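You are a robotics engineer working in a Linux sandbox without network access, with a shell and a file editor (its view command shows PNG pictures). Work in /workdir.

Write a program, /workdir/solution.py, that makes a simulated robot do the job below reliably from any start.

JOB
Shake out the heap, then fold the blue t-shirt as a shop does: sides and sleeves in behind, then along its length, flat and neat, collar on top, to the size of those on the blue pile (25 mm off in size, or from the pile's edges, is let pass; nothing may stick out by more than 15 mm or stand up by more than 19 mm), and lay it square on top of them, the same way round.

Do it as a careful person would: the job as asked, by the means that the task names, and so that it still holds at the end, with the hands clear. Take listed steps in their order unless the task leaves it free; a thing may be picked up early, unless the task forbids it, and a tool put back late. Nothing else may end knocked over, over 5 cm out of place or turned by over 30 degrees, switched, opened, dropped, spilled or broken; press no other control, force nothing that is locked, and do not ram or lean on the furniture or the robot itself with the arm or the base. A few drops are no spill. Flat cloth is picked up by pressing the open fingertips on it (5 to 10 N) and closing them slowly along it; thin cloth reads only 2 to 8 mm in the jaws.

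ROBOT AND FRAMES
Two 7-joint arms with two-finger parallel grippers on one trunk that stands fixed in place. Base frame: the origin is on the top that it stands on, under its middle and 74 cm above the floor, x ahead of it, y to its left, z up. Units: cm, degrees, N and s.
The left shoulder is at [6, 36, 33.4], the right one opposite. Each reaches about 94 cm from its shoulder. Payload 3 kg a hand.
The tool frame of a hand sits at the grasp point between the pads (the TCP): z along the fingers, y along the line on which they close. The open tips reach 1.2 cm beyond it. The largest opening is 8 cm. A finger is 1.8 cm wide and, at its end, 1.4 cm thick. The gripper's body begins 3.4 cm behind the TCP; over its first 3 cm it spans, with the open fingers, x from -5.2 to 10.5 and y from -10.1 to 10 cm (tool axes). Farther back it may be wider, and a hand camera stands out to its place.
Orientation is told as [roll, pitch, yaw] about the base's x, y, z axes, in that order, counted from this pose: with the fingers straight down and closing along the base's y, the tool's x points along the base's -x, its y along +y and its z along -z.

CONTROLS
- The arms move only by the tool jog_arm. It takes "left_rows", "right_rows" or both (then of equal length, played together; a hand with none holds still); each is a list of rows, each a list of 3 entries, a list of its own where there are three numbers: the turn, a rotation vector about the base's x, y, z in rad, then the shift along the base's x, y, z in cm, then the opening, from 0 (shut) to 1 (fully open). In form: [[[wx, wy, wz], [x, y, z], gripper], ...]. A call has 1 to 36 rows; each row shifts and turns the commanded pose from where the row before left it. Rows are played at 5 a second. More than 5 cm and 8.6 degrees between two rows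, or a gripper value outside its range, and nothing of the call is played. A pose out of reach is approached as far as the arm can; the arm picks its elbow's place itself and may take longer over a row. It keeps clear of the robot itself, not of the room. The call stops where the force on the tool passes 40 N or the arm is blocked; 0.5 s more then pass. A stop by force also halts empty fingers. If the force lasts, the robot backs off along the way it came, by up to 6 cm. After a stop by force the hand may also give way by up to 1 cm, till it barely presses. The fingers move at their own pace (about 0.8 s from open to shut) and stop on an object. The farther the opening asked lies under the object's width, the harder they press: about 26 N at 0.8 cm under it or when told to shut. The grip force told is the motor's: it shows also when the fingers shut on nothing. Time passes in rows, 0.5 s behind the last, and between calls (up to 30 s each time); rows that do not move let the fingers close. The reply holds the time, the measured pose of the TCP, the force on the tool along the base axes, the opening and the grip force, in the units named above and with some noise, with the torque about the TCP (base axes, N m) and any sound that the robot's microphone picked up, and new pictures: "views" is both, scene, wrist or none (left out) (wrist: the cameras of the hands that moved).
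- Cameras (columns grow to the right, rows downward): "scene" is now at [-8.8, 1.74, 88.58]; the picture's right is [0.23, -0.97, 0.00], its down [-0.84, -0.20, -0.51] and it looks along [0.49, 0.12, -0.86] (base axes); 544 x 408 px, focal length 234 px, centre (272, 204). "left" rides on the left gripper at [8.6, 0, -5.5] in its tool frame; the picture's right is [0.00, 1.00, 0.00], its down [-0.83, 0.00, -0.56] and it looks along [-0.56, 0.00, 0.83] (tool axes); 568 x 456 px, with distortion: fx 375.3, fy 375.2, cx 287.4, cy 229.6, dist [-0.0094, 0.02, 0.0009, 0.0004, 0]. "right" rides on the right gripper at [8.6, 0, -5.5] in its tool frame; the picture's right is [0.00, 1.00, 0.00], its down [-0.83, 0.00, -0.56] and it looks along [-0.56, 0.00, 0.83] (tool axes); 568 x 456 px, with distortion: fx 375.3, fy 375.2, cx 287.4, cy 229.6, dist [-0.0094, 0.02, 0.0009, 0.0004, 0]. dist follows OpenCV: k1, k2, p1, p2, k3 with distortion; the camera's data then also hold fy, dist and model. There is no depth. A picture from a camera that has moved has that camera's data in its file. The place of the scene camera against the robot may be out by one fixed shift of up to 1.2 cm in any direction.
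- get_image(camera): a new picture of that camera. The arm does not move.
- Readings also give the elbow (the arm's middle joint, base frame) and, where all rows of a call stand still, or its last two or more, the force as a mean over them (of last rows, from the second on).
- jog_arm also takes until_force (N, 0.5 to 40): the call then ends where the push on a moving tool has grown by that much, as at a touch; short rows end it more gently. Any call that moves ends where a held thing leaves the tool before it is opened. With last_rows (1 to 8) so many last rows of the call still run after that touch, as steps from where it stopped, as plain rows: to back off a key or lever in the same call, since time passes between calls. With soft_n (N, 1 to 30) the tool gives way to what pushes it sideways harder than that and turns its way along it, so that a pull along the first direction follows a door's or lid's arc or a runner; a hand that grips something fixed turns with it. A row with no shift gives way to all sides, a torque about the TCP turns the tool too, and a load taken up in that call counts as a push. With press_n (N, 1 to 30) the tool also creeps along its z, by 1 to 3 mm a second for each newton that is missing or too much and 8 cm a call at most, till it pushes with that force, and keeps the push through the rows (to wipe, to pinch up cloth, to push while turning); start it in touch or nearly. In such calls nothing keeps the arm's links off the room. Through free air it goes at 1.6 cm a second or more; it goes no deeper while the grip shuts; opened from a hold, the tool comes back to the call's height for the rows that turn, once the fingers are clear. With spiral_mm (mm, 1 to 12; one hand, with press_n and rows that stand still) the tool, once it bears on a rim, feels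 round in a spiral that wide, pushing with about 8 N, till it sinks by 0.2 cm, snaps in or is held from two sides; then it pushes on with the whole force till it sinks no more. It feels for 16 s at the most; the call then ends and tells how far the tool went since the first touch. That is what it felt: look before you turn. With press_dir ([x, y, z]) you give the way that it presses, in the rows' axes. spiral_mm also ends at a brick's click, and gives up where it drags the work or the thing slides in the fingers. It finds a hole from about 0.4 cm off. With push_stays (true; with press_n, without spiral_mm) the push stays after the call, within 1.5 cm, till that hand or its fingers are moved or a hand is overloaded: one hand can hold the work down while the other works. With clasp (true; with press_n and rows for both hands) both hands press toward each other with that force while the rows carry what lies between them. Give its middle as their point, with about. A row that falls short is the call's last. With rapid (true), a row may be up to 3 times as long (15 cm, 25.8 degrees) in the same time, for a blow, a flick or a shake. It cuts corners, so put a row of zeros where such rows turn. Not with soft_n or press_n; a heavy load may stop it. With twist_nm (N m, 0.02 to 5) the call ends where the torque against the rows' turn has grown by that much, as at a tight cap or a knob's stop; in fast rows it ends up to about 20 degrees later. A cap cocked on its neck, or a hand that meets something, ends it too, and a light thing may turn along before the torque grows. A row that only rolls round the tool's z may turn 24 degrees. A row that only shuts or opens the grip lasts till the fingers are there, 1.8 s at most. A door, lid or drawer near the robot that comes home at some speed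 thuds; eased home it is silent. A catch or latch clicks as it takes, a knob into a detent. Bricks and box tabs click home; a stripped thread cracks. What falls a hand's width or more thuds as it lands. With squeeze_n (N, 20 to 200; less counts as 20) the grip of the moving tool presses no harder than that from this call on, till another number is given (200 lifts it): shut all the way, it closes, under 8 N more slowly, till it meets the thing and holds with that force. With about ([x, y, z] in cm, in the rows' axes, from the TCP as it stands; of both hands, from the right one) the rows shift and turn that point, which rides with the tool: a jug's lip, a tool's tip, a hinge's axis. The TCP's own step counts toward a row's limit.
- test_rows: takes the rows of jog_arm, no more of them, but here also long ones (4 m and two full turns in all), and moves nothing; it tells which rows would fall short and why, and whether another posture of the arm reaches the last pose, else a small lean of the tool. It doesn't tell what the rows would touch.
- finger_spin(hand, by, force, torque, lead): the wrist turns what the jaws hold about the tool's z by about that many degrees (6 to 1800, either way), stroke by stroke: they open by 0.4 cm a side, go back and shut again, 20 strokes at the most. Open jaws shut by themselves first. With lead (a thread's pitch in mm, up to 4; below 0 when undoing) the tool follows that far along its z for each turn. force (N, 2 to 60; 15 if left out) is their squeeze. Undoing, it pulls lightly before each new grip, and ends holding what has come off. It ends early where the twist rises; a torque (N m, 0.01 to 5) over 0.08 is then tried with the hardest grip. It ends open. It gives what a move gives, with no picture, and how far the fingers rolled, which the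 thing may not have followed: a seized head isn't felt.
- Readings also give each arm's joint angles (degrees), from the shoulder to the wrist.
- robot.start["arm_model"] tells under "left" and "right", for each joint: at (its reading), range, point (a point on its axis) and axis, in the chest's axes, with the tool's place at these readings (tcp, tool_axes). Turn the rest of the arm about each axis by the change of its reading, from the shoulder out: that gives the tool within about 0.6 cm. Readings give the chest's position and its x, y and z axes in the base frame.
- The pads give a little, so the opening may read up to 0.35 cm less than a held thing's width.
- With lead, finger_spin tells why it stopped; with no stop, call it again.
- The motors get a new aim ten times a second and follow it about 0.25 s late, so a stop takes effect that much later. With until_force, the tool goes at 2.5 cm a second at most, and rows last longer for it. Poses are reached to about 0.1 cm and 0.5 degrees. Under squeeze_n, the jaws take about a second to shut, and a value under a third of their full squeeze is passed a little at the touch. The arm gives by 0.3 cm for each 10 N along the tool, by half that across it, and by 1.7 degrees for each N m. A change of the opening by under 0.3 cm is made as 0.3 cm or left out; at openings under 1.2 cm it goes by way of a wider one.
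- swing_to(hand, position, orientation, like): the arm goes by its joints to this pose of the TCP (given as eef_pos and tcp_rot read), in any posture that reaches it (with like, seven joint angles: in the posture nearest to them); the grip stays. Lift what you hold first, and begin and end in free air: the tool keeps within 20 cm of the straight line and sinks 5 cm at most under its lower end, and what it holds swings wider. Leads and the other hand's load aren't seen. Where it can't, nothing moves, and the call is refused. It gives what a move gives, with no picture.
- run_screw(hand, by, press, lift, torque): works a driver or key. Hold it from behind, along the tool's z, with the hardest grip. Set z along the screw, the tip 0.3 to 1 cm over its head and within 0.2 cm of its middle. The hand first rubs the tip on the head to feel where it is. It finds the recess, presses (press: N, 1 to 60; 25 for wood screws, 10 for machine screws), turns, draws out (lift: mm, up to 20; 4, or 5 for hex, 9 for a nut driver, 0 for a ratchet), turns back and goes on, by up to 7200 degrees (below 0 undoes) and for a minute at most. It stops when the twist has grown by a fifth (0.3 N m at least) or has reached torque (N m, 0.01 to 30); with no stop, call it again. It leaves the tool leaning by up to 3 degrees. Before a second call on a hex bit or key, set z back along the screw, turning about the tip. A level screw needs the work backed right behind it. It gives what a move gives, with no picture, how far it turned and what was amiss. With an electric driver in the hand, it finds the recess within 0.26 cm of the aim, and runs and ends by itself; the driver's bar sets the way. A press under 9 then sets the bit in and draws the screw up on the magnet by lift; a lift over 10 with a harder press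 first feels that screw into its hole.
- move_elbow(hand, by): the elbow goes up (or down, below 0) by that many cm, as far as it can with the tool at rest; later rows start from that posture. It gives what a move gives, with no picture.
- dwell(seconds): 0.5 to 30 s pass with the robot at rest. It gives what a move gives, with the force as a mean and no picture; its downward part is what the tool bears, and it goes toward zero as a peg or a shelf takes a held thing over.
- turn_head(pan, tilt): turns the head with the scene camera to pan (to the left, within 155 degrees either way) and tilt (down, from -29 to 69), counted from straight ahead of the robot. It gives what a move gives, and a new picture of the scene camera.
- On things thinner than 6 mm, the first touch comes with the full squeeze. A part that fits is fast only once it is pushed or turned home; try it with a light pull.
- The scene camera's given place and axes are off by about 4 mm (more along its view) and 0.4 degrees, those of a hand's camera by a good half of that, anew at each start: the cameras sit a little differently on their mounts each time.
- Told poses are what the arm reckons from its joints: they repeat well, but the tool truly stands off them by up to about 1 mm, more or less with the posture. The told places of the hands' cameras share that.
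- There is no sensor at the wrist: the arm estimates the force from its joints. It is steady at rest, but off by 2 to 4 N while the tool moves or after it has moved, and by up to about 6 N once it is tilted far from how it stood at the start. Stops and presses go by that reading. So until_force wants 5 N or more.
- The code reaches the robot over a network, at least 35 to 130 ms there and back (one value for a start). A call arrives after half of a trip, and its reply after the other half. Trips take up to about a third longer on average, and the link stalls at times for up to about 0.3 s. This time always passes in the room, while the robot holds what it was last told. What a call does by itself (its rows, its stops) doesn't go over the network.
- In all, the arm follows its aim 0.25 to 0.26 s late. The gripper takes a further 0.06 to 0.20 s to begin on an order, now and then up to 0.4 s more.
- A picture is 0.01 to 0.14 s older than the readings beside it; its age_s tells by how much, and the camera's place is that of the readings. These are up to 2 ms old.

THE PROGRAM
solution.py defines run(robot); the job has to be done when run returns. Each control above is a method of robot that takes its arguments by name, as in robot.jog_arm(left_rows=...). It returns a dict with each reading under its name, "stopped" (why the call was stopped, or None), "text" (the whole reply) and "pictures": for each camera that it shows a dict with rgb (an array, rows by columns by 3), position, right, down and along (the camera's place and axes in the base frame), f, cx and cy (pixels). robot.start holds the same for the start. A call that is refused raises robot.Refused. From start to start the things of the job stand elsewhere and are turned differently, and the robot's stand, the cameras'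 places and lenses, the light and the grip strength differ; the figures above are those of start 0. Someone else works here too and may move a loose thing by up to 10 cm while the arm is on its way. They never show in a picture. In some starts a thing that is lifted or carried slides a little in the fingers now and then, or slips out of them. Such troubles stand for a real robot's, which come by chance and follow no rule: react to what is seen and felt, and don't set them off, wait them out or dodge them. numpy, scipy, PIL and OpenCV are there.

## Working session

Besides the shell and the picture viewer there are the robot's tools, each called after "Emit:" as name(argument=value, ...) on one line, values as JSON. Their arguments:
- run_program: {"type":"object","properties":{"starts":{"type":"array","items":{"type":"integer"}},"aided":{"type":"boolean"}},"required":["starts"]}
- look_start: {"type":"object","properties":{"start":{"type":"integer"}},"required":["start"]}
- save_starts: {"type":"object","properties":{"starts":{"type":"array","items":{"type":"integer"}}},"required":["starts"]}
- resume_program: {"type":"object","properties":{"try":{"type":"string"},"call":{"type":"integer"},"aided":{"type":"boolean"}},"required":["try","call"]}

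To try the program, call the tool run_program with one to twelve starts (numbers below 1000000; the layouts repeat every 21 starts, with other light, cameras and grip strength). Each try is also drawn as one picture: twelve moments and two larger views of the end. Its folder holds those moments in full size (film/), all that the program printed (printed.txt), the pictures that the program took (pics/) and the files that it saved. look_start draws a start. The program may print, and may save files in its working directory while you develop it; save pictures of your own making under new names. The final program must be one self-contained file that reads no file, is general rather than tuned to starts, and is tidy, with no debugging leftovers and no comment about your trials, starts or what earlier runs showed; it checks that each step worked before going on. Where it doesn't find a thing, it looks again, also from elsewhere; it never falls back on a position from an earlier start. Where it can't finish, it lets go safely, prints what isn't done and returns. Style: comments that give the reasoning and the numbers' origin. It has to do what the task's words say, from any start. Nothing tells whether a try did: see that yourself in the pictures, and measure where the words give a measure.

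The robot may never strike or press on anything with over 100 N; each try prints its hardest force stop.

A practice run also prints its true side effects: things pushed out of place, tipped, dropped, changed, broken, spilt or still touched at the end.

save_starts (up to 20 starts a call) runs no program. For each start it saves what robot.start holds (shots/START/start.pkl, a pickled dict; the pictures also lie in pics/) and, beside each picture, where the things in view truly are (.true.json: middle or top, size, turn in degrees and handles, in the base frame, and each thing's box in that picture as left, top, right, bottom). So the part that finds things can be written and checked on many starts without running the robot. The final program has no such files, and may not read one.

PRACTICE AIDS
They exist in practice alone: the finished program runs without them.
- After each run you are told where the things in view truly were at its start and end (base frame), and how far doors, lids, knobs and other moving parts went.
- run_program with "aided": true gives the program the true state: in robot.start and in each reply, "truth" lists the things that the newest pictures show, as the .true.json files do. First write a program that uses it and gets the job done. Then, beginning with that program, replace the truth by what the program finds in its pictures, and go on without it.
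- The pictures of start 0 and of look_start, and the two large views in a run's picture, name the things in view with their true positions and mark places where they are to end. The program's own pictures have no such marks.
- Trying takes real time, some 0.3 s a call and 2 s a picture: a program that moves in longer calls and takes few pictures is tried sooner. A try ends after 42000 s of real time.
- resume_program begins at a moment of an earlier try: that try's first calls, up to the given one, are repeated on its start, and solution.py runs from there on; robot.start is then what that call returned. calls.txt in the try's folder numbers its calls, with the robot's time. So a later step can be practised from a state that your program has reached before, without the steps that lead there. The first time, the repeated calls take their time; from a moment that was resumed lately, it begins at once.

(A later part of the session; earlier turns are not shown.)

```bash
cd /workdir && cat src/d_cloth.py
```

```text
# ---------------------------------------------------------------- handling cloth

def pinch(bot, targets, opening=1.0):
    """Press the open fingertips on the cloth and close them; targets is {hand: (TCP, tool axes)}.
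    The tips reach 1.2 cm past the TCP and the arm gives 0.3 cm for 10 N, so a TCP at 1.2 to 1.6,
    by the cloth's thickness, presses with 5 to 10 N."""
    poses = {}
    for h, (p, R) in targets.items():
        # Lean only about the closing line, so that both fingers touch, and keep their edges' height.
        R = bot.arm[h].eased(np.add(p, [0, 0, 3]), R, axis=R[:, 1], roomy=len(targets) == 1)
        poses[h] = np.add(p, [0, 0, 1.2 * (-R[2, 2] - 1) + 0.9 * abs(R[2, 0])]), R
    bot.move(**{h: (p + [0, 0, 7], R, opening) for h, (p, R) in poses.items()}, **FAST)
    # Slowly over the last 2 cm, or the touch is a blow; then shut by 1 cm a row, sinking a trace.
    steps = [(z, opening) for z in (2, 1.2, 0.7, 0.35, 0.1, 0, 0)]
    steps += [(-0.01 * k, g) for k, g in enumerate(np.arange(opening - 0.12, 0.15, -0.12), 1)]
    steps.append((steps[-1][0], 0))
    if bot.move(**{h: [(p + [0, 0, z], R, g) for z, g in steps] for h, (p, R) in poses.items()}, ease=False, touch=True):
        bot.jog(poses, [0.1, 0])  # too much cloth under the tips: ease off, and shut
    bot.check_hold(poses)


def shake(bot, hands, views='none'):
    bot.jog(hands, [-11, 0, 11, 0] * 2, rapid=True, views=views)
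    bot.check_hold(hands)


def widen(bot, span, **options):
    """Draw the hands apart along y to that span, or till the cloth is taut; gives the span reached.
    8 N is twice the error of the force reading, and stretches the knit by about 4 cm."""
    more = (span - bot.pos('left')[1] + bot.pos('right')[1]) / 2
    bot.move(**both(lambda h: (bot.pos(h) + [0, SIDE[h] * more, 0], None, 0)),
             step=0.5, ease=False, touch=True, until_force=8, **options)
    bot.check_hold()
    return bot.pos('left')[1] - bot.pos('right')[1]


def release(bot, opening, *shifts):
    """Open no wider than needed and leave by these shifts, so as not to disturb the cloth."""
    at = both(bot.pos)
    bot.move(**both(lambda h: [(None, None, opening)] + [(at[h] + s, None, opening) for s in shifts]), ease=False)


def withdraw(bot):
    """After a failure: set down what is held, and take the arms up to where they began."""
    start, at = bot.robot.start, both(bot.pos)
    back = max(0, np.mean([at[h][0] for h in HANDS]) - 40)  # so that nothing falls over the far edge
    down = {h: ([at[h][0] - back, at[h][1], min(at[h][2], 20)], bot.rot(h), 0) for h in HANDS if bot.holds(h)}
    for step in (lambda h: down.get(h, (None, None, None)),
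                 lambda h: (None, None, 1),
                 lambda h: ([*bot.pos(h)[:2], max(bot.pos(h)[2], 22)], bot.rot(h), 1)):
        try:
            bot.move(**both(step), touch=True)
        except Failed:
            continue
    waiting = [h for h in HANDS if not bot.swing(h, start, start[h + '_joint angles'])]
    for h in waiting:  # the other arm may have been in its way
        bot.swing(h, start, start[h + '_joint angles'])


# ---------------------------------------------------------------- shaking out

SIDE_SPAN = 54.6  # hem corner to sleeve corner along one side, just taut, with the lead below
LONG_SPAN = 77.0  # draws the diagonal taut, which is the longest way across the shirt
LEAD = 10.0  # the sleeve's corner stands out this far past the side seam, so it is held higher


def pick_up(bot):
    """Take the loose shirt with the right hand by the tip that lies farthest from its middle."""
    for elsewhere in (None, (39, 35), (30, -15)):
        things = (look(bot, elsewhere, 1.0) if elsewhere else survey(bot, 1.0)).things(bot.pile)
        if things and things[0].sum() * CELL ** 2 > 250:  # even a tight heap covers more
            break
    else:
        raise Failed('the shirt was not found')
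    points = MAP[things[0]]
    middle = points.mean(0)
    points = points[(points[:, 0] > 18) & (points[:, 0] < 56) & (np.abs(points[:, 1] + 2) < 38)]  # in reach
    if not len(points):
        raise Failed('the shirt lies out of reach')
    spot, way = corner(points, points[np.argmax(np.linalg.norm(points - middle, axis=1))] - middle)
    R = tool(nearest_angle(way + 90, 45, 180))
    bot.move(left=([47, 42, 40], across('left'), 1), right=([40, -12, 28], R, 1), **FAST)
    bot.move(right=([*spot, 20], R, 1), **FAST)
    pinch(bot, {'right': ([*spot, 1.45], R)})


def take_lowest(bot, hand):
    """Shake the shirt from one hand and trail it over the table. The tip that hung lowest is a
    corner, and the other hand takes it."""
    s, other, p = SIDE[hand], OTHER[hand], bot.pos(hand)
    middle = 0 if hand == 'right' else -10  # keeps the shirt off the pile
    bot.move(**{hand: [([max(p[0], 36), 0.7 * p[1], max(p[2], 35)], None, 0),
                       ([46, middle - 10 * s, 80], across(hand, 10, 65), 0)],
                other: [(None, None, 1), ([47, -33 * s, 36], across(other), 1)]}, **FAST)
    shake(bot, [hand])
    bot.move(**{hand: ([46, middle + 38 * s, 40], across(hand, -10, 10), 0),
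                other: ([46, middle - 18 * s, 30], across(other, 0, -10), 1)}, views='wrist')
    bot.check_hold([hand])
    points = View(bot.state['pictures'][other], 0.5).shirt(bot.pile)[0]
    spot, way = corner(points, [-0.1, -s])
    pinch(bot, {other: ([*spot, 1.3], tool(nearest_angle(way, 90 * s, 180)))})


def hold_up(bot):
    """Stretch the shirt between the hands, shake it, and tell from its outline how it is held.
    Gives that, and how far below the hands the corner hangs that is to be taken next."""
    def hands(span, lead=0, middle=0):
        return both(lambda h: ([47, middle + SIDE[h] * span / 2, 60 + lead * (h == 'right')], across(h, -12, 20), 0))

    apart = np.linalg.norm(bot.pos('left') - bot.pos('right'))
    bot.move(**hands(np.clip(apart - 1, 26, 50)), rapid=True, step=7, turn=14)
    span = widen(bot, LONG_SPAN)
    long = span > 63  # a side is taut at 60 or less, the two sleeves at 66 or more
    bot.move(**(hands(span - 3) if long else hands(min(span - 2, SIDE_SPAN), LEAD, -3)))
    shake(bot, HANDS, views='scene')
    depth, ink = hanging_outline(bot)
    lowest = depth.max()

    def at(percent, within=4):
        return np.median(depth[percent - within:percent + within + 1])

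    if lowest < 24:  # even folded in half, the shirt would hang lower
        return 'tangled', lowest
    if long and min(at(25), at(75)) > 43:  # between the sleeves hangs the body's whole length
        return 'sleeves', at(50, 20)
    if long and lowest > 35 and min(at(10), at(90)) < 20:  # beside a hem corner hangs only a thin wedge
        return 'diagonal' if at(10, 8) < at(90, 8) else 'mirrored', lowest
    # Under a side hangs the body's width of 48, then the other sleeve, then the shoulders.
    if not long and span > 49 and 30 < at(37, 12) < 51 and lowest > 55 and depth.argmax() > 55 and at(90) > 40:
        return 'side, front' if ink > 0.008 else 'side, back', at(30, 10)  # the print is 3 to 6 % of the front
    return 'other', lowest


def change_corner(bot, hand, slant, depth):
    """Trail the shirt's lower edge onto the table. While the other hand keeps it up, this one lets
    go and takes the corner that hung lowest, counting slant cm more for each cm to the left."""
    s, y = SIDE[hand], both(lambda h: bot.pos(h)[1] - SIDE[h])
    x = 25 if hand == 'right' else 29  # the lowest point touches down here, still within reach
    bot.move(**both(lambda h: [([x, y[h], depth + 4], across(h, -42, 10), 0),
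                               ([x + 3, y[h], depth - 3], across(h, -42, 10), 0),
                               ([50, y[h], max(depth + x - 49, 6)], across(h, -15, 10), 0)]))
    bot.check_hold([OTHER[hand]])
    bot.move(**{hand: [(None, None, 1), (bot.pos(hand) + [0, 0, 8], None, 1),
                       ([36, 6 * s + 11 * slant, 32], tool(-80 * s, -20, 14 * s), 1)]}, views='wrist', **FAST)
    spot, way = corner(View(bot.state['pictures'][hand], 0.5).shirt(bot.pile)[0], [-1, slant])
    pinch(bot, {hand: ([*spot, 1.3], tool(nearest_angle(way, -45 * s, 90)))})


# For each hold: the hand that changes, and the slant that singles out its next corner. The way leads
# from the mirrored diagonal to both sleeves, on to a diagonal, and on to a side. From a side that
# shows the back, the other hem corner gives the other diagonal.
NEXT = {'mirrored': ('right', -0.6), 'sleeves': ('left', 1), 'diagonal': ('right', 0.6), 'side, back': ('left', 1)}


def shake_out(bot):
    """Work from whatever the hands hold to the side hold with the print toward the robot."""
    took, mishaps = ['left', 'right'], 0  # the hands in the order in which they took hold
    for _ in range(20):
        try:
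            holding = [h for h in HANDS if bot.holds(h)]
            if not holding:
                took.append('right')
                pick_up(bot)
            elif len(holding) == 1:
                took.append(OTHER[holding[0]])
                take_lowest(bot, holding[0])
            else:
                hold, depth = hold_up(bot)
                if hold == 'side, front':
                    return
                if hold == 'tangled':  # the hand that has more layers lets go
                    bot.move(**{max(HANDS, key=lambda h: bot.state[h + '_opening']): (None, None, 1)})
                    continue
                hand, slant = NEXT.get(hold, (None, 0))
                if hand is None or took[-2:] == [hand, hand]:  # the older grip may be a poor one
                    hand = OTHER[took[-1]]
                    slant = 0.6 * SIDE[hand]
                took.append(hand)
                change_corner(bot, hand, slant, depth)
            mishaps = 0
        except Failed as why:
            print('Taking hold again:', why)
            mishaps += 1
            if mishaps > 1:
                withdraw(bot)
    raise Failed('the shirt could not be shaken out')


# ---------------------------------------------------------------- folding

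FAR_EDGE = 53.5  # of the folded shirt; the table ends at 57


def lay_face_up(bot):
    """Let the lower part sink onto the table near the robot, and draw the held side out from there.
    That lays the far half flat, which is where the fold line is."""
    y, lead, end = both(lambda h: bot.pos(h)[1]), {'left': 0, 'right': LEAD}, {'left': 53, 'right': 58}
    bot.move(**both(lambda h: [([25, y[h], 57 + lead[h]], across(h, -40, 10), 0),
                               ([25, y[h], 32 + lead[h]], across(h, -42, 5), 0),
                               ([25 + lead[h] / 2, y[h], 25 + lead[h] / 2], across(h, -42, 5), 0),
                               ([end[h] - 8, y[h], 10], across(h, -30), 0),
                               ([end[h], y[h] - 0.6 * SIDE[h], 3], across(h, -25), 0)]))  # slack, or it snaps back
    bot.check_hold()
    release(bot, 0.5, [2, 0, 3], [3, 0, 12])


def fold_line(bot):
    """The ends of the line on which the far side folds. The body is 48 wide and the pile 28, so at
    the hem the line runs 9.7 inside the side seam. The shoulder has no such edge and lies askew,
    drawn in by the sleeve: there the line passes 1.8 beyond the end of the print's lowest line."""
    points, lines = survey(bot, 0.3).shirt(bot.pile)
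    if not lines:
        raise Failed('the print does not face up')
    hem = points[points[:, 0] > 38, 1].max(initial=-99)
    seam = np.median([extent(points, 1, hem - d)[1] for d in range(5, 18)])
    print_end = max(lines, key=lambda line: line[:, 1].max())[:, 0].max()
    bot.require(13 < seam - print_end < 22, 'the side was not laid flat')  # 16.5 when it lies square
    x = {'left': seam - 9.7, 'right': print_end + 1.8}
    return {'left': np.array([x['left'], extent(points, 0, x['left'])[1]]),
            'right': np.array([x['right'], extent(points, 0, x['right'])[0]])}


def fold_sides(bot):
    """Lift the shirt by the fold line: the far side and sleeve drop behind. Lower it toward the
    robot till just the folded width still hangs, so that the near side and sleeve lie face down,
    and lay the front over them."""
    opening = 0.58  # gathers 4.6 cm: enough to hold both layers, little enough for a sharp fold
    ends = fold_line(bot)
    spots = both(lambda h: ends[h] - [0, 2.0 if h == 'left' else -1.6])
    bot.move(**both(lambda h: ([*spots[h], 22], across(h), opening)), **FAST)
    pinch(bot, both(lambda h: ([*spots[h], 1.2 if h == 'left' else 1.3], across(h))), opening)

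    # The near fold rolls as the hands go out again, so the width comes to half of their way out
    # plus half of their height at the turn, less 2.4 for the bends.
    width = bot.pile.width - 0.6
    turn, height = FAR_EDGE - width - 3.2, width + 1.5

    def way(span, *stations):
        return both(lambda h: [([x, -7 + SIDE[h] * span / 2, z], across(h, lean), 0) for x, z, lean in stations])

    top = (48, 52, -5)
    lay = [(turn + 11, height + 11, -25), *[(turn, height, -40)] * 4,  # wait for the cloth to swing in
           (turn + 6, height - 6, -40), (FAR_EDGE - 6, 6, -30), (FAR_EDGE, 2.4, -30)]
    bot.move(**way(np.linalg.norm(bot.pos('left') - bot.pos('right')), (42, 25, -10), top))
    bot.prepare(**way(60, top, *lay))
    span = widen(bot, 63.6, views='scene')  # the line is 67 long, less the two pinches: this draws it straight
    # The hem hangs straight down, by 38, only if its back was caught along with its front.
    bot.require(np.median(hanging_outline(bot)[0][2:7]) > 30, 'the hem was not caught by both layers')
    bot.move(**way(span - 0.7, *lay))
    bot.check_hold()
    release(bot, 0.35, [2.5, 0, 0.3], [5, 0, 1.5], [5, 0, 12])


def see_strip(bot):
    """Check the strip. Gives the half that is to lie on top, as a rectangle as wide as the strip
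    is at the fold, and where the print begins in it."""
    points, lines = survey(bot, 1.0).shirt(bot.pile)
    pile = bot.pile
    ys = np.arange(points[:, 1].min() + 8, points[:, 1].max() - 3)
    if len(ys) < 40 or not lines:
        raise Failed('the sides were not folded in')
    slope, x = np.polyfit(ys, [extent(points, 1, y).mean() for y in ys], 1)
    axis = Rect((x, 0), heading((slope, 1)))
    points, ink = axis.local(points), axis.local(np.vstack(lines))
    collar, hem = points[:, 0].min(), points[:, 0].max()
    length = pile.length - 0.9  # the fold's bend adds the rest
    widths = [np.ptp(extent(points, 0, collar + d)) for d in np.arange(8, length)]
    bot.require(abs(np.median(widths) - pile.width) < 2.3, 'the shirt is not as wide as the pile')
    bot.require(np.abs(points[:, 1]).max() < np.median(widths) / 2 + 2, 'a corner sticks out at the side')
    bot.require(64 < hem - collar < 2 * length + 2, 'the shirt does not lie at its full length')
    bot.require(abs(ink[:, 1].min() + ink[:, 1].max()) / 2 < 3, 'the print is not in the middle')
    edges = extent(points, 0, collar + length)
    top = Rect(axis.at(collar + length / 2, edges.mean()), axis.angle, length, np.ptp(edges))
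    return top, print_start(ink) - [collar + length / 2, edges.mean()]


def print_start(ink):
    """The middle of the print's upper edge, in the axes that its points are given in."""
    return np.array([np.percentile(ink[:, 0], 1), np.mean(np.percentile(ink[:, 1], [1, 99]))])


def by_the_sides(rect, width, near):
    """Poses for holding a folded shirt of that width by its two sides, 1.6 cm inside them, at a
    place along the rectangle. The hands lean apart to make room for their bodies, and both
    cameras face away from the robot."""
    def pose(hand, along, z, lean=0, stretch=0):
        side = 1 if hand == near else -1
        apart = 5 if hand == near else 20 if hand == 'right' else 12
        return (np.r_[rect.at(along, side * (width - 3.2 + stretch) / 2), z],
                tool(rect.angle + 90, *(lean * rect.u - side * apart * rect.v)), 0)
    return pose


def take_by_the_sides(bot, pose, along, z, opening):
    bot.move(**both(lambda h: (pose(h, along, 24)[0] + [0, 14 * SIDE[h], 0], pose(h, along, 24)[1], opening)), **FAST)
    bot.move(**both(lambda h: (*pose(h, along, 16)[:2], opening)), **FAST)
    pinch(bot, both(lambda h: pose(h, along, z)[:2]), opening)


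def leave_by_the_sides(bot, way):
    bot.check_hold()
    release(bot, 0.5, [0, 0, 0], [*way, 4], [*way, 12])
    bot.move(**both(lambda h: (bot.pos(h) + [0, 14 * SIDE[h], 8], None, 1)), **FAST)
    bot.move(left=([48, 30, 40], tool(-30, -10), 1), right=ASIDE, **FAST)


def fold_length(bot, top):
    """Lift the strip by the fold and carry that over the collar, which draws the hem half in.
    Coming back on an arc about the collar lays the upper half flat over it. The hem half is left
    doubled; it straightens when the shirt is drawn onto the pile."""
    pose, fold = by_the_sides(top, top.width, near='left'), top.length / 2
    take_by_the_sides(bot, pose, fold, 1.4, 0.85)  # a wide bite, to get all six layers
    bot.move(**both(lambda h: [pose(h, fold, 6, 0, 0.6), pose(h, fold - 22, 24, -30 * (h == 'left'), 1)]))
    bot.check_hold()
    bot.move(**both(lambda h: [pose(h, fold - back, z, -15, 1) for back, z in ((11, 24), (4.5, 14), (2.5, 3))]))
    leave_by_the_sides(bot, top.u)


def see_packet(bot, top):
    """Check the folded shirt on the table. Gives its rectangle, as wide as it is at the fold."""
    points = look(bot, top.centre + [0, 12], 2.0).shirt(bot.pile)[0]
    packet = Rect.around(points, top.angle)
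    bot.require(abs(packet.length - top.length + 1) < 4 and packet.width < bot.pile.width + 3,
                'the shirt did not fold cleanly along its length')
    edges = extent(packet.local(points), 0, packet.length / 2 - 3)
    return Rect(packet.at(0, edges.mean()), packet.angle, packet.length, np.ptp(edges))


def draw_onto_pile(bot, packet):
    """Take the folded shirt by its fold and draw it up the pile's collar end and along the pile.
    With the fold held 17 cm up, the trailing half of the shirt keeps to the surface, whose drag
    pulls the layers straight."""
    opening, pile = 0.65, bot.pile
    start, over = by_the_sides(packet, packet.width, 'right'), by_the_sides(pile, packet.width, 'right')
    fold = packet.length / 2 + 0.4 - 4 * opening  # one finger comes down just on the fold
    take_by_the_sides(bot, start, fold, 1.6, opening)
    bot.move(**both(lambda h: [start(h, fold + 1, 6, 0, 0.6), over(h, -20, 17, 0, 1)]))
    bot.check_hold()
    end = pile.length / 2 - 3.6  # the fold unfurls this far ahead of the fingers
    bot.move(**both(lambda h: [over(h, -8, 17, 0, 1), over(h, 4, 17, 5, 1), over(h, end, PILE_TOP + 3, 15, 1)]), step=3)
    leave_by_the_sides(bot, pile.u)


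def check_stack(bot, print_place):
    """The shirt has the pile's colour, so its place on the pile is told by its print, and what
    sticks out by the outline of both."""
    pile = bot.pile
    look(bot, pile.centre, STACK_TOP)
    outline, face = (View(bot.state['pictures']['left'], z) for z in (STACK_TOP, PILE_TOP + 2.5))
    stack = max(outline.things(), key=lambda thing: (pile.outside(MAP[thing]) < 0).sum(), default=None)
    ink = MAP[face.ink & (pile.outside(MAP) < 0)]
    if stack is None or len(ink) < 50:
        raise Failed('the shirt is not seen on the pile')
    bot.require(pile.outside(MAP[stack]).max() < 2.2, 'the shirt sticks out over the pile')
    bot.require(np.abs(print_start(pile.local(ink)) - print_place).max() < 2.5, 'the shirt is not square on the pile')


def clear_pile(bot):
    """Take a badly laid shirt off the pile, and set it down on the right."""
    pile = bot.pile
    for along in (-12, 0, 10):
        spot, R = pile.at(along, 0), across('right')
        if not look(bot, pile.centre, 1.0).things(None):
            continue
        bot.move(left=([47, 55, 40], across('left'), 1), right=([*spot, 22], R, 1), **FAST)
        bot.move(right=([*spot, PILE_TOP + 1], R, 1), step=0.5, touch=True, until_force=7)
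        bot.jog(['right'], [0])
        if bot.holds('right'):
            bot.move(right=[([*spot, 45], R, 0), ([42, -32, 40], R, 0), ([42, -32, 12], R, 0), (None, None, 1), ASIDE])
            return
        bot.move(right=[(None, None, 1), ([*spot, 22], R, 1), ASIDE])


# ---------------------------------------------------------------- the job

ATTEMPTS = 4


def fold_and_stack(bot):
    if bot.home:
        clear_pile(bot)
        see_pile(bot, PILE_TOP)
        return_pile(bot, PILE_TOP)
    shake_out(bot)
    lay_face_up(bot)
    fold_sides(bot)
    top, print_place = see_strip(bot)
    fold_length(bot, top)
    fetch_pile(bot, see_packet(bot, top))
    draw_onto_pile(bot, see_packet(bot, top))
    check_stack(bot, print_place)


def run(robot):
    bot, undone = Bot(robot), []
    try:
        bot.call('turn_head', pan=0, tilt=55)  # takes in the table and a shirt held up over it
        bot.pile = find_pile(bot)
        for attempt in range(1, ATTEMPTS + 1):
            bot.flaws = undone if attempt == ATTEMPTS else None
            try:
                fold_and_stack(bot)
                break
            except Failed as why:
                print(f'Attempt {attempt} failed: {why}')
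                if bot.home or attempt == ATTEMPTS or not any(bot.holds(h) for h in HANDS):
                    withdraw(bot)
        else:
            undone.append('the shirt is not folded and laid on the pile')
        if bot.home:
            return_pile(bot, STACK_TOP)
    except Failed as why:
        undone.append(str(why))
        withdraw(bot)
    print('Not done: ' + '; '.join(undone) if undone else 'The shirt lies folded on the pile.')
```

```bash
cd /workdir && cat src/shim.py; cat mk; cat t/sub.py; cat lg
```

```text
# ================================================================ development only
import time as _time
_LOG = open('log.txt', 'w')
np.set_printoptions(precision=1, suppress=True, linewidth=200)
_print = print
def log(*a): _print(*a, file=_LOG, flush=True)
def print(*a): _print(*a); log('PRINT', *a)
Rect.__repr__ = lambda s: 'Rect(%.1f %.1f a=%.1f %.1fx%.1f)' % (*s.centre, s.angle, s.length, s.width)
_call = Bot.call
FILM = True
class _Cap(Exception): pass
def _logged(s, name, **k):
    if FILM and name == 'jog_arm' and k.get('views', 'none') == 'none' and (0 in s.grip.values()): k['views'] = 'scene'
    t = _time.time(); s.n = getattr(s, 'n', 0) + 1
    try: st = _call(s, name, **k)
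    except Failed as e: log(s.n, name, 'REFUSED', e); raise
    log(s.n, name, 't=%.1f real=%.0f' % (st['time'], _time.time() - t), *[x for h in HANDS for x in (h[0].upper(), st[h + '_eef_pos'], np.round(st[h + '_tcp_rot']).astype(int).tolist(), st[h + '_opening'], 'F', st[h + '_wrist_force'], 'E', np.round(st[h + '_elbow']).astype(int).tolist())], st.get('stopped') or '')
    for c, p in (st.get('pictures') or {}).items(): log('   pic', c, int(p['rgb'][::37, ::41].sum()))
    if st['time'] > CAP: print('CAP'); raise _Cap
    for t in st.get('truth') or []:
        if 'own_corners' in t: log('   truth', t['own_corners'], t['neck'], t['lies_open'], t['top_z'])
    return st
Bot.call = _logged
def things(b): return [(t['name'][:5], t['centre'], t['yaw']) for t in b.state.get('truth') or [] if 'own_corners' not in t]
def cloth(b): return ([t for t in b.state.get('truth') or [] if 'own_corners' in t] or [None])[0]
def held(b):
    t = cloth(b)
    if t is None: return ''
    d = both(lambda h: np.linalg.norm(np.array(t['own_corners']) - b.pos(h), axis=1))
    return {h: (int(d[h].argmin()), float(d[h].min().round(1))) for h in HANDS}
def stereo(b, c, name):
    for dy in (-7, 7):
        b.move(left=([c[0] + 9, c[1] + dy, 40], tool(0, -34), 1), views='wrist', exact=False, **FAST); log('STEREO', name, b.n)
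def _wrap(name, after=None):
    f = globals()[name]
    def g(b, *a, **k):
        log('==', name, *a)
        r = f(b, *a, **k)
        x = after(b, r, *a) if after else ''
        if after or r is not None: _print('%3d t=%.0f' % (b.n, b.state['time']), name, '' if r is None else r, x or ''); log('-->', name, r, x)
        return r
    globals()[name] = g
top_z = lambda b: 'top_z %s' % (cloth(b) or {}).get('top_z')
_wrap('find_pile', lambda b, r: things(b))
_wrap('see_pile', lambda b, r, z: (b.pile, things(b)))
_wrap('hold_up', lambda b, r: (held(b), hanging_outline(b)[0][5::10].astype(int), 'ink %.3f' % hanging_outline(b)[1], 'span %.1f' % (b.pos('left')[1] - b.pos('right')[1])))
_wrap('pinch', lambda b, r, t, *a: [(h, b.pos(h), b.state[h + '_opening'], b.state[h + '_wrist_force'][2]) for h in t])
_wrap('see_strip', lambda b, r: (top_z(b), STEREO and stereo(b, (38, -2), 'strip')))
_wrap('see_packet', lambda b, r, t: top_z(b))
_wrap('check_stack', lambda b, r, p: (top_z(b), STEREO and stereo(b, b.pile.centre, 'stack')))
_wrap('return_pile', lambda b, r, z: (top_z(b), STEREO and stereo(b, b.pile.centre, 'end')))
_wrap('widen')
for _n in ('pick_up', 'take_lowest', 'change_corner', 'lay_face_up', 'fold_line', 'fold_sides', 'fold_length', 'fetch_pile', 'draw_onto_pile', 'clear_pile', 'withdraw', 'push'): _wrap(_n)
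_require = Bot.require
def _soft(s, ok, flaw):
    if not ok: print('FLAW', flaw)
    if not any(w in flaw for w in LENIENT): _require(s, ok, flaw)
Bot.require = _soft
STEREO = True
LENIENT = ('as wide', 'middle', 'over the pile', 'square', 'cleanly', 'sticks', 'full length', 'laid flat')
CAP = 420
ATTEMPTS = 2

_run = run
def run(robot):
    try: _run(robot)
    except _Cap: pass
#!/bin/bash
cd /workdir; cat src/a_robot.py src/b_see.py src/c_pile.py src/d_cloth.py > core.py; cat core.py "$@" > solution.py
def sub(f,a,b):
    f='/workdir/src/'+{'a':'a_robot.py','b':'b_see.py','c':'c_pile.py','d':'d_cloth.py'}.get(f,f)
    s=open(f).read(); assert s.count(a)==1,(f,a,s.count(a)); open(f,'w').write(s.replace(a,b))
#!/bin/bash
grep -v "   q " runs/$1/log.txt | sed -E 's/ E \[[^]]*\]//g; s/, /,/g' | cut -c1-${2:-200}
```

```bash
cd /workdir && cat runs/018_start0/printed.txt | cut -c1-330; ls runs/018_start0/pics | tail -60 | tr '\n' ' '
```

```text
  2 t=3 find_pile Rect(35.3 59.9 a=1.2 35.2x27.5) [('folde', [35.1, 60.3, 3.7], 92.0), ('folde', [34.5, 59.8, 1.7], 89.0)]
  7 t=22 pinch  [('right', array([31.1, 15.7,  2. ]), 0.84, 11.9)]
 12 t=43 pinch  [('left', array([48.6,  1.1,  1.2]), 0.46, 0.9)]
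 14 t=52 widen 75.53999999999999 
 16 t=56 hold_up ('diagonal', np.float64(42.5)) ({'left': (0, 2.0), 'right': (2, 2.7)}, array([ 1,  8, 17, 42, 42, 42, 42, 40, 34, 32]), 'ink 0.000', 'span 72.6')
 20 t=74 pinch  [('right', array([18.9, 11.7,  1.6]), 0.64, 9.6)]
 22 t=81 widen 57.150000000000006 
 24 t=85 hold_up ('side, front', np.float64(43.0)) ({'left': (0, 1.8), 'right': (3, 2.1)}, array([ 7, 41, 42, 43, 43, 42, 45, 65, 47, 48]), 'ink 0.025', 'span 54.8')
 28 t=96 fold_line {'left': array([48.3, 19.2]), 'right': array([ 40.8, -36.8])} 
 31 t=104 pinch  [('left', array([48.4, 17.2,  1.5]), 0.38, 7.2), ('right', array([ 40.8, -35.1,   1.5]), 0.26, 8.9)]
 33 t=111 widen 63.489999999999995 
FLAW a corner sticks out at the side
 38 t=123 see_strip (Rect(40.7 -23.3 a=90.3 34.3x25.3), array([1.2, 2.8])) ('top_z 2.9', None)
 42 t=138 pinch  [('left', array([29.6, -6.2,  1.7]), 0.67, 6.6), ('right', array([51.8, -5.9,  1.9]), 0.67, 7.7)]
 49 t=157 see_packet Rect(41.3 -19.7 a=93.1 31.3x26.8) top_z 5.5
 50 t=160 see_pile  (Rect(34.9 59.7 a=0.8 35.2x27.5), [('folde', [35.1, 60.3, 3.7], 92.0), ('folde', [34.5, 59.8, 1.7], 89.0)])
 56 t=179 see_pile  (Rect(44.6 24.2 a=18.8 35.2x27.5), [('folde', [44.8, 24.6, 3.7], 110.0), ('folde', [44.8, 24.5, 1.7], 107.0)])
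 62 t=194 see_pile  (Rect(32.4 37.5 a=76.8 35.2x27.5), [('folde', [32.9, 38.1, 3.7], 168.0), ('folde', [33.5, 37.7, 1.7], 165.0)])
 68 t=208 see_pile  (Rect(33.6 21.0 a=87.7 35.2x27.5), [('folde', [33.9, 21.4, 3.7], 179.0), ('folde', [34.0, 20.9, 1.7], 176.0)])
 69 t=211 see_packet Rect(41.5 -19.6 a=94.0 31.2x26.8) top_z 5.5
 74 t=229 pinch  [('left', array([52.4, -5.4,  2.1]), 0.81, 8.5), ('right', array([28.8, -7. ,  2. ]), 0.78, 12.1)]
Attempt 1 failed: stopped in row 4 (left hand): the arm was blocked (arm near the other arm); the commanded pose is now the measured one
 88 t=272 see_pile  (Rect(33.6 21.0 a=87.5 35.2x27.5), [('folde', [33.9, 21.4, 3.7], 179.0), ('folde', [34.0, 20.9, 1.7], 176.0)])
 94 t=291 see_pile  (Rect(44.2 59.5 a=92.2 35.2x27.5), [('folde', [44.5, 59.8, 3.7], -177.0), ('folde', [45.1, 59.4, 1.7], -180.0)])
A push went wrong: stopped in row 2 (left hand): the force on the tool passed its limit at 43 N (the readings are from after the stop); the commanded pose is now the measured one
106 t=318 see_pile  (Rect(35.7 35.0 a=26.9 35.2x27.5), [])
A push went wrong: something lies where the fingers should go down
115 t=334 see_pile  (Rect(35.4 35.0 a=27.1 35.2x27.5), [('folde', [36.1, 34.6, 3.7], 119.0), ('folde', [32.7, 35.3, 1.7], 113.0)])
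A push went wrong: something lies where the fingers should go down
124 t=350 see_pile  (Rect(35.4 34.8 a=27.9 35.2x27.5), [('folde', [36.1, 34.6, 3.7], 119.0), ('folde', [32.7, 35.3, 1.7], 113.0)])
A push went wrong: something lies where the fingers should go down
133 t=366 see_pile  (Rect(35.4 34.8 a=27.7 35.2x27.5), [('folde', [36.1, 34.6, 3.7], 119.0), ('folde', [32.7, 35.3, 1.7], 113.0)])
A push went wrong: something lies where the fingers should go down
142 t=382 see_pile  (Rect(35.4 34.7 a=28.6 35.2x27.5), [('folde', [36.1, 34.6, 3.7], 119.0), ('folde', [32.7, 35.3, 1.7], 113.0)])
A push went wrong: something lies where the fingers should go down
151 t=400 see_pile  (Rect(35.4 35.0 a=27.1 35.2x27.5), [('folde', [36.1, 34.6, 3.7], 119.0), ('folde', [32.6, 35.3, 1.7], 113.0)])
A push went wrong: something lies where the fingers should go down
160 t=416 see_pile  (Rect(35.4 34.8 a=27.7 35.2x27.5), [('folde', [36.1, 34.6, 3.7], 119.0), ('folde', [32.6, 35.3, 1.7], 113.0)])
Attempt 2 failed: the pile could not be brought to its place
CAP
077_left.json 077_left.png 077_right.json 077_right.png 079_left.json 079_left.png 079_right.json 079_right.png 085_scene.json 085_scene.png 086_scene.json 086_scene.png 087_scene.json 087_scene.png 095_left.json 095_left.png 095_right.json 095_right.png 098_scene.json 098_scene.png 100_left.json 100_left.png 100_right.json 100_right.png 107_left.json 107_left.png 107_right.json 107_right.png 120_left.json 120_left.png 120_right.json 120_right.png 121_left.json 121_left.png 121_right.json 121_right.png 131_left.json 131_left.png 131_right.json 131_right.png 140_left.json 140_left.png 140_right.json 140_right.png 150_left.json 150_left.png 150_right.json 150_right.png 160_left.json 160_left.png 160_right.json 160_right.png 170_left.json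 170_left.png 170_right.json 170_right.png 180_left.json 180_left.png 180_right.json 180_right.png 
```

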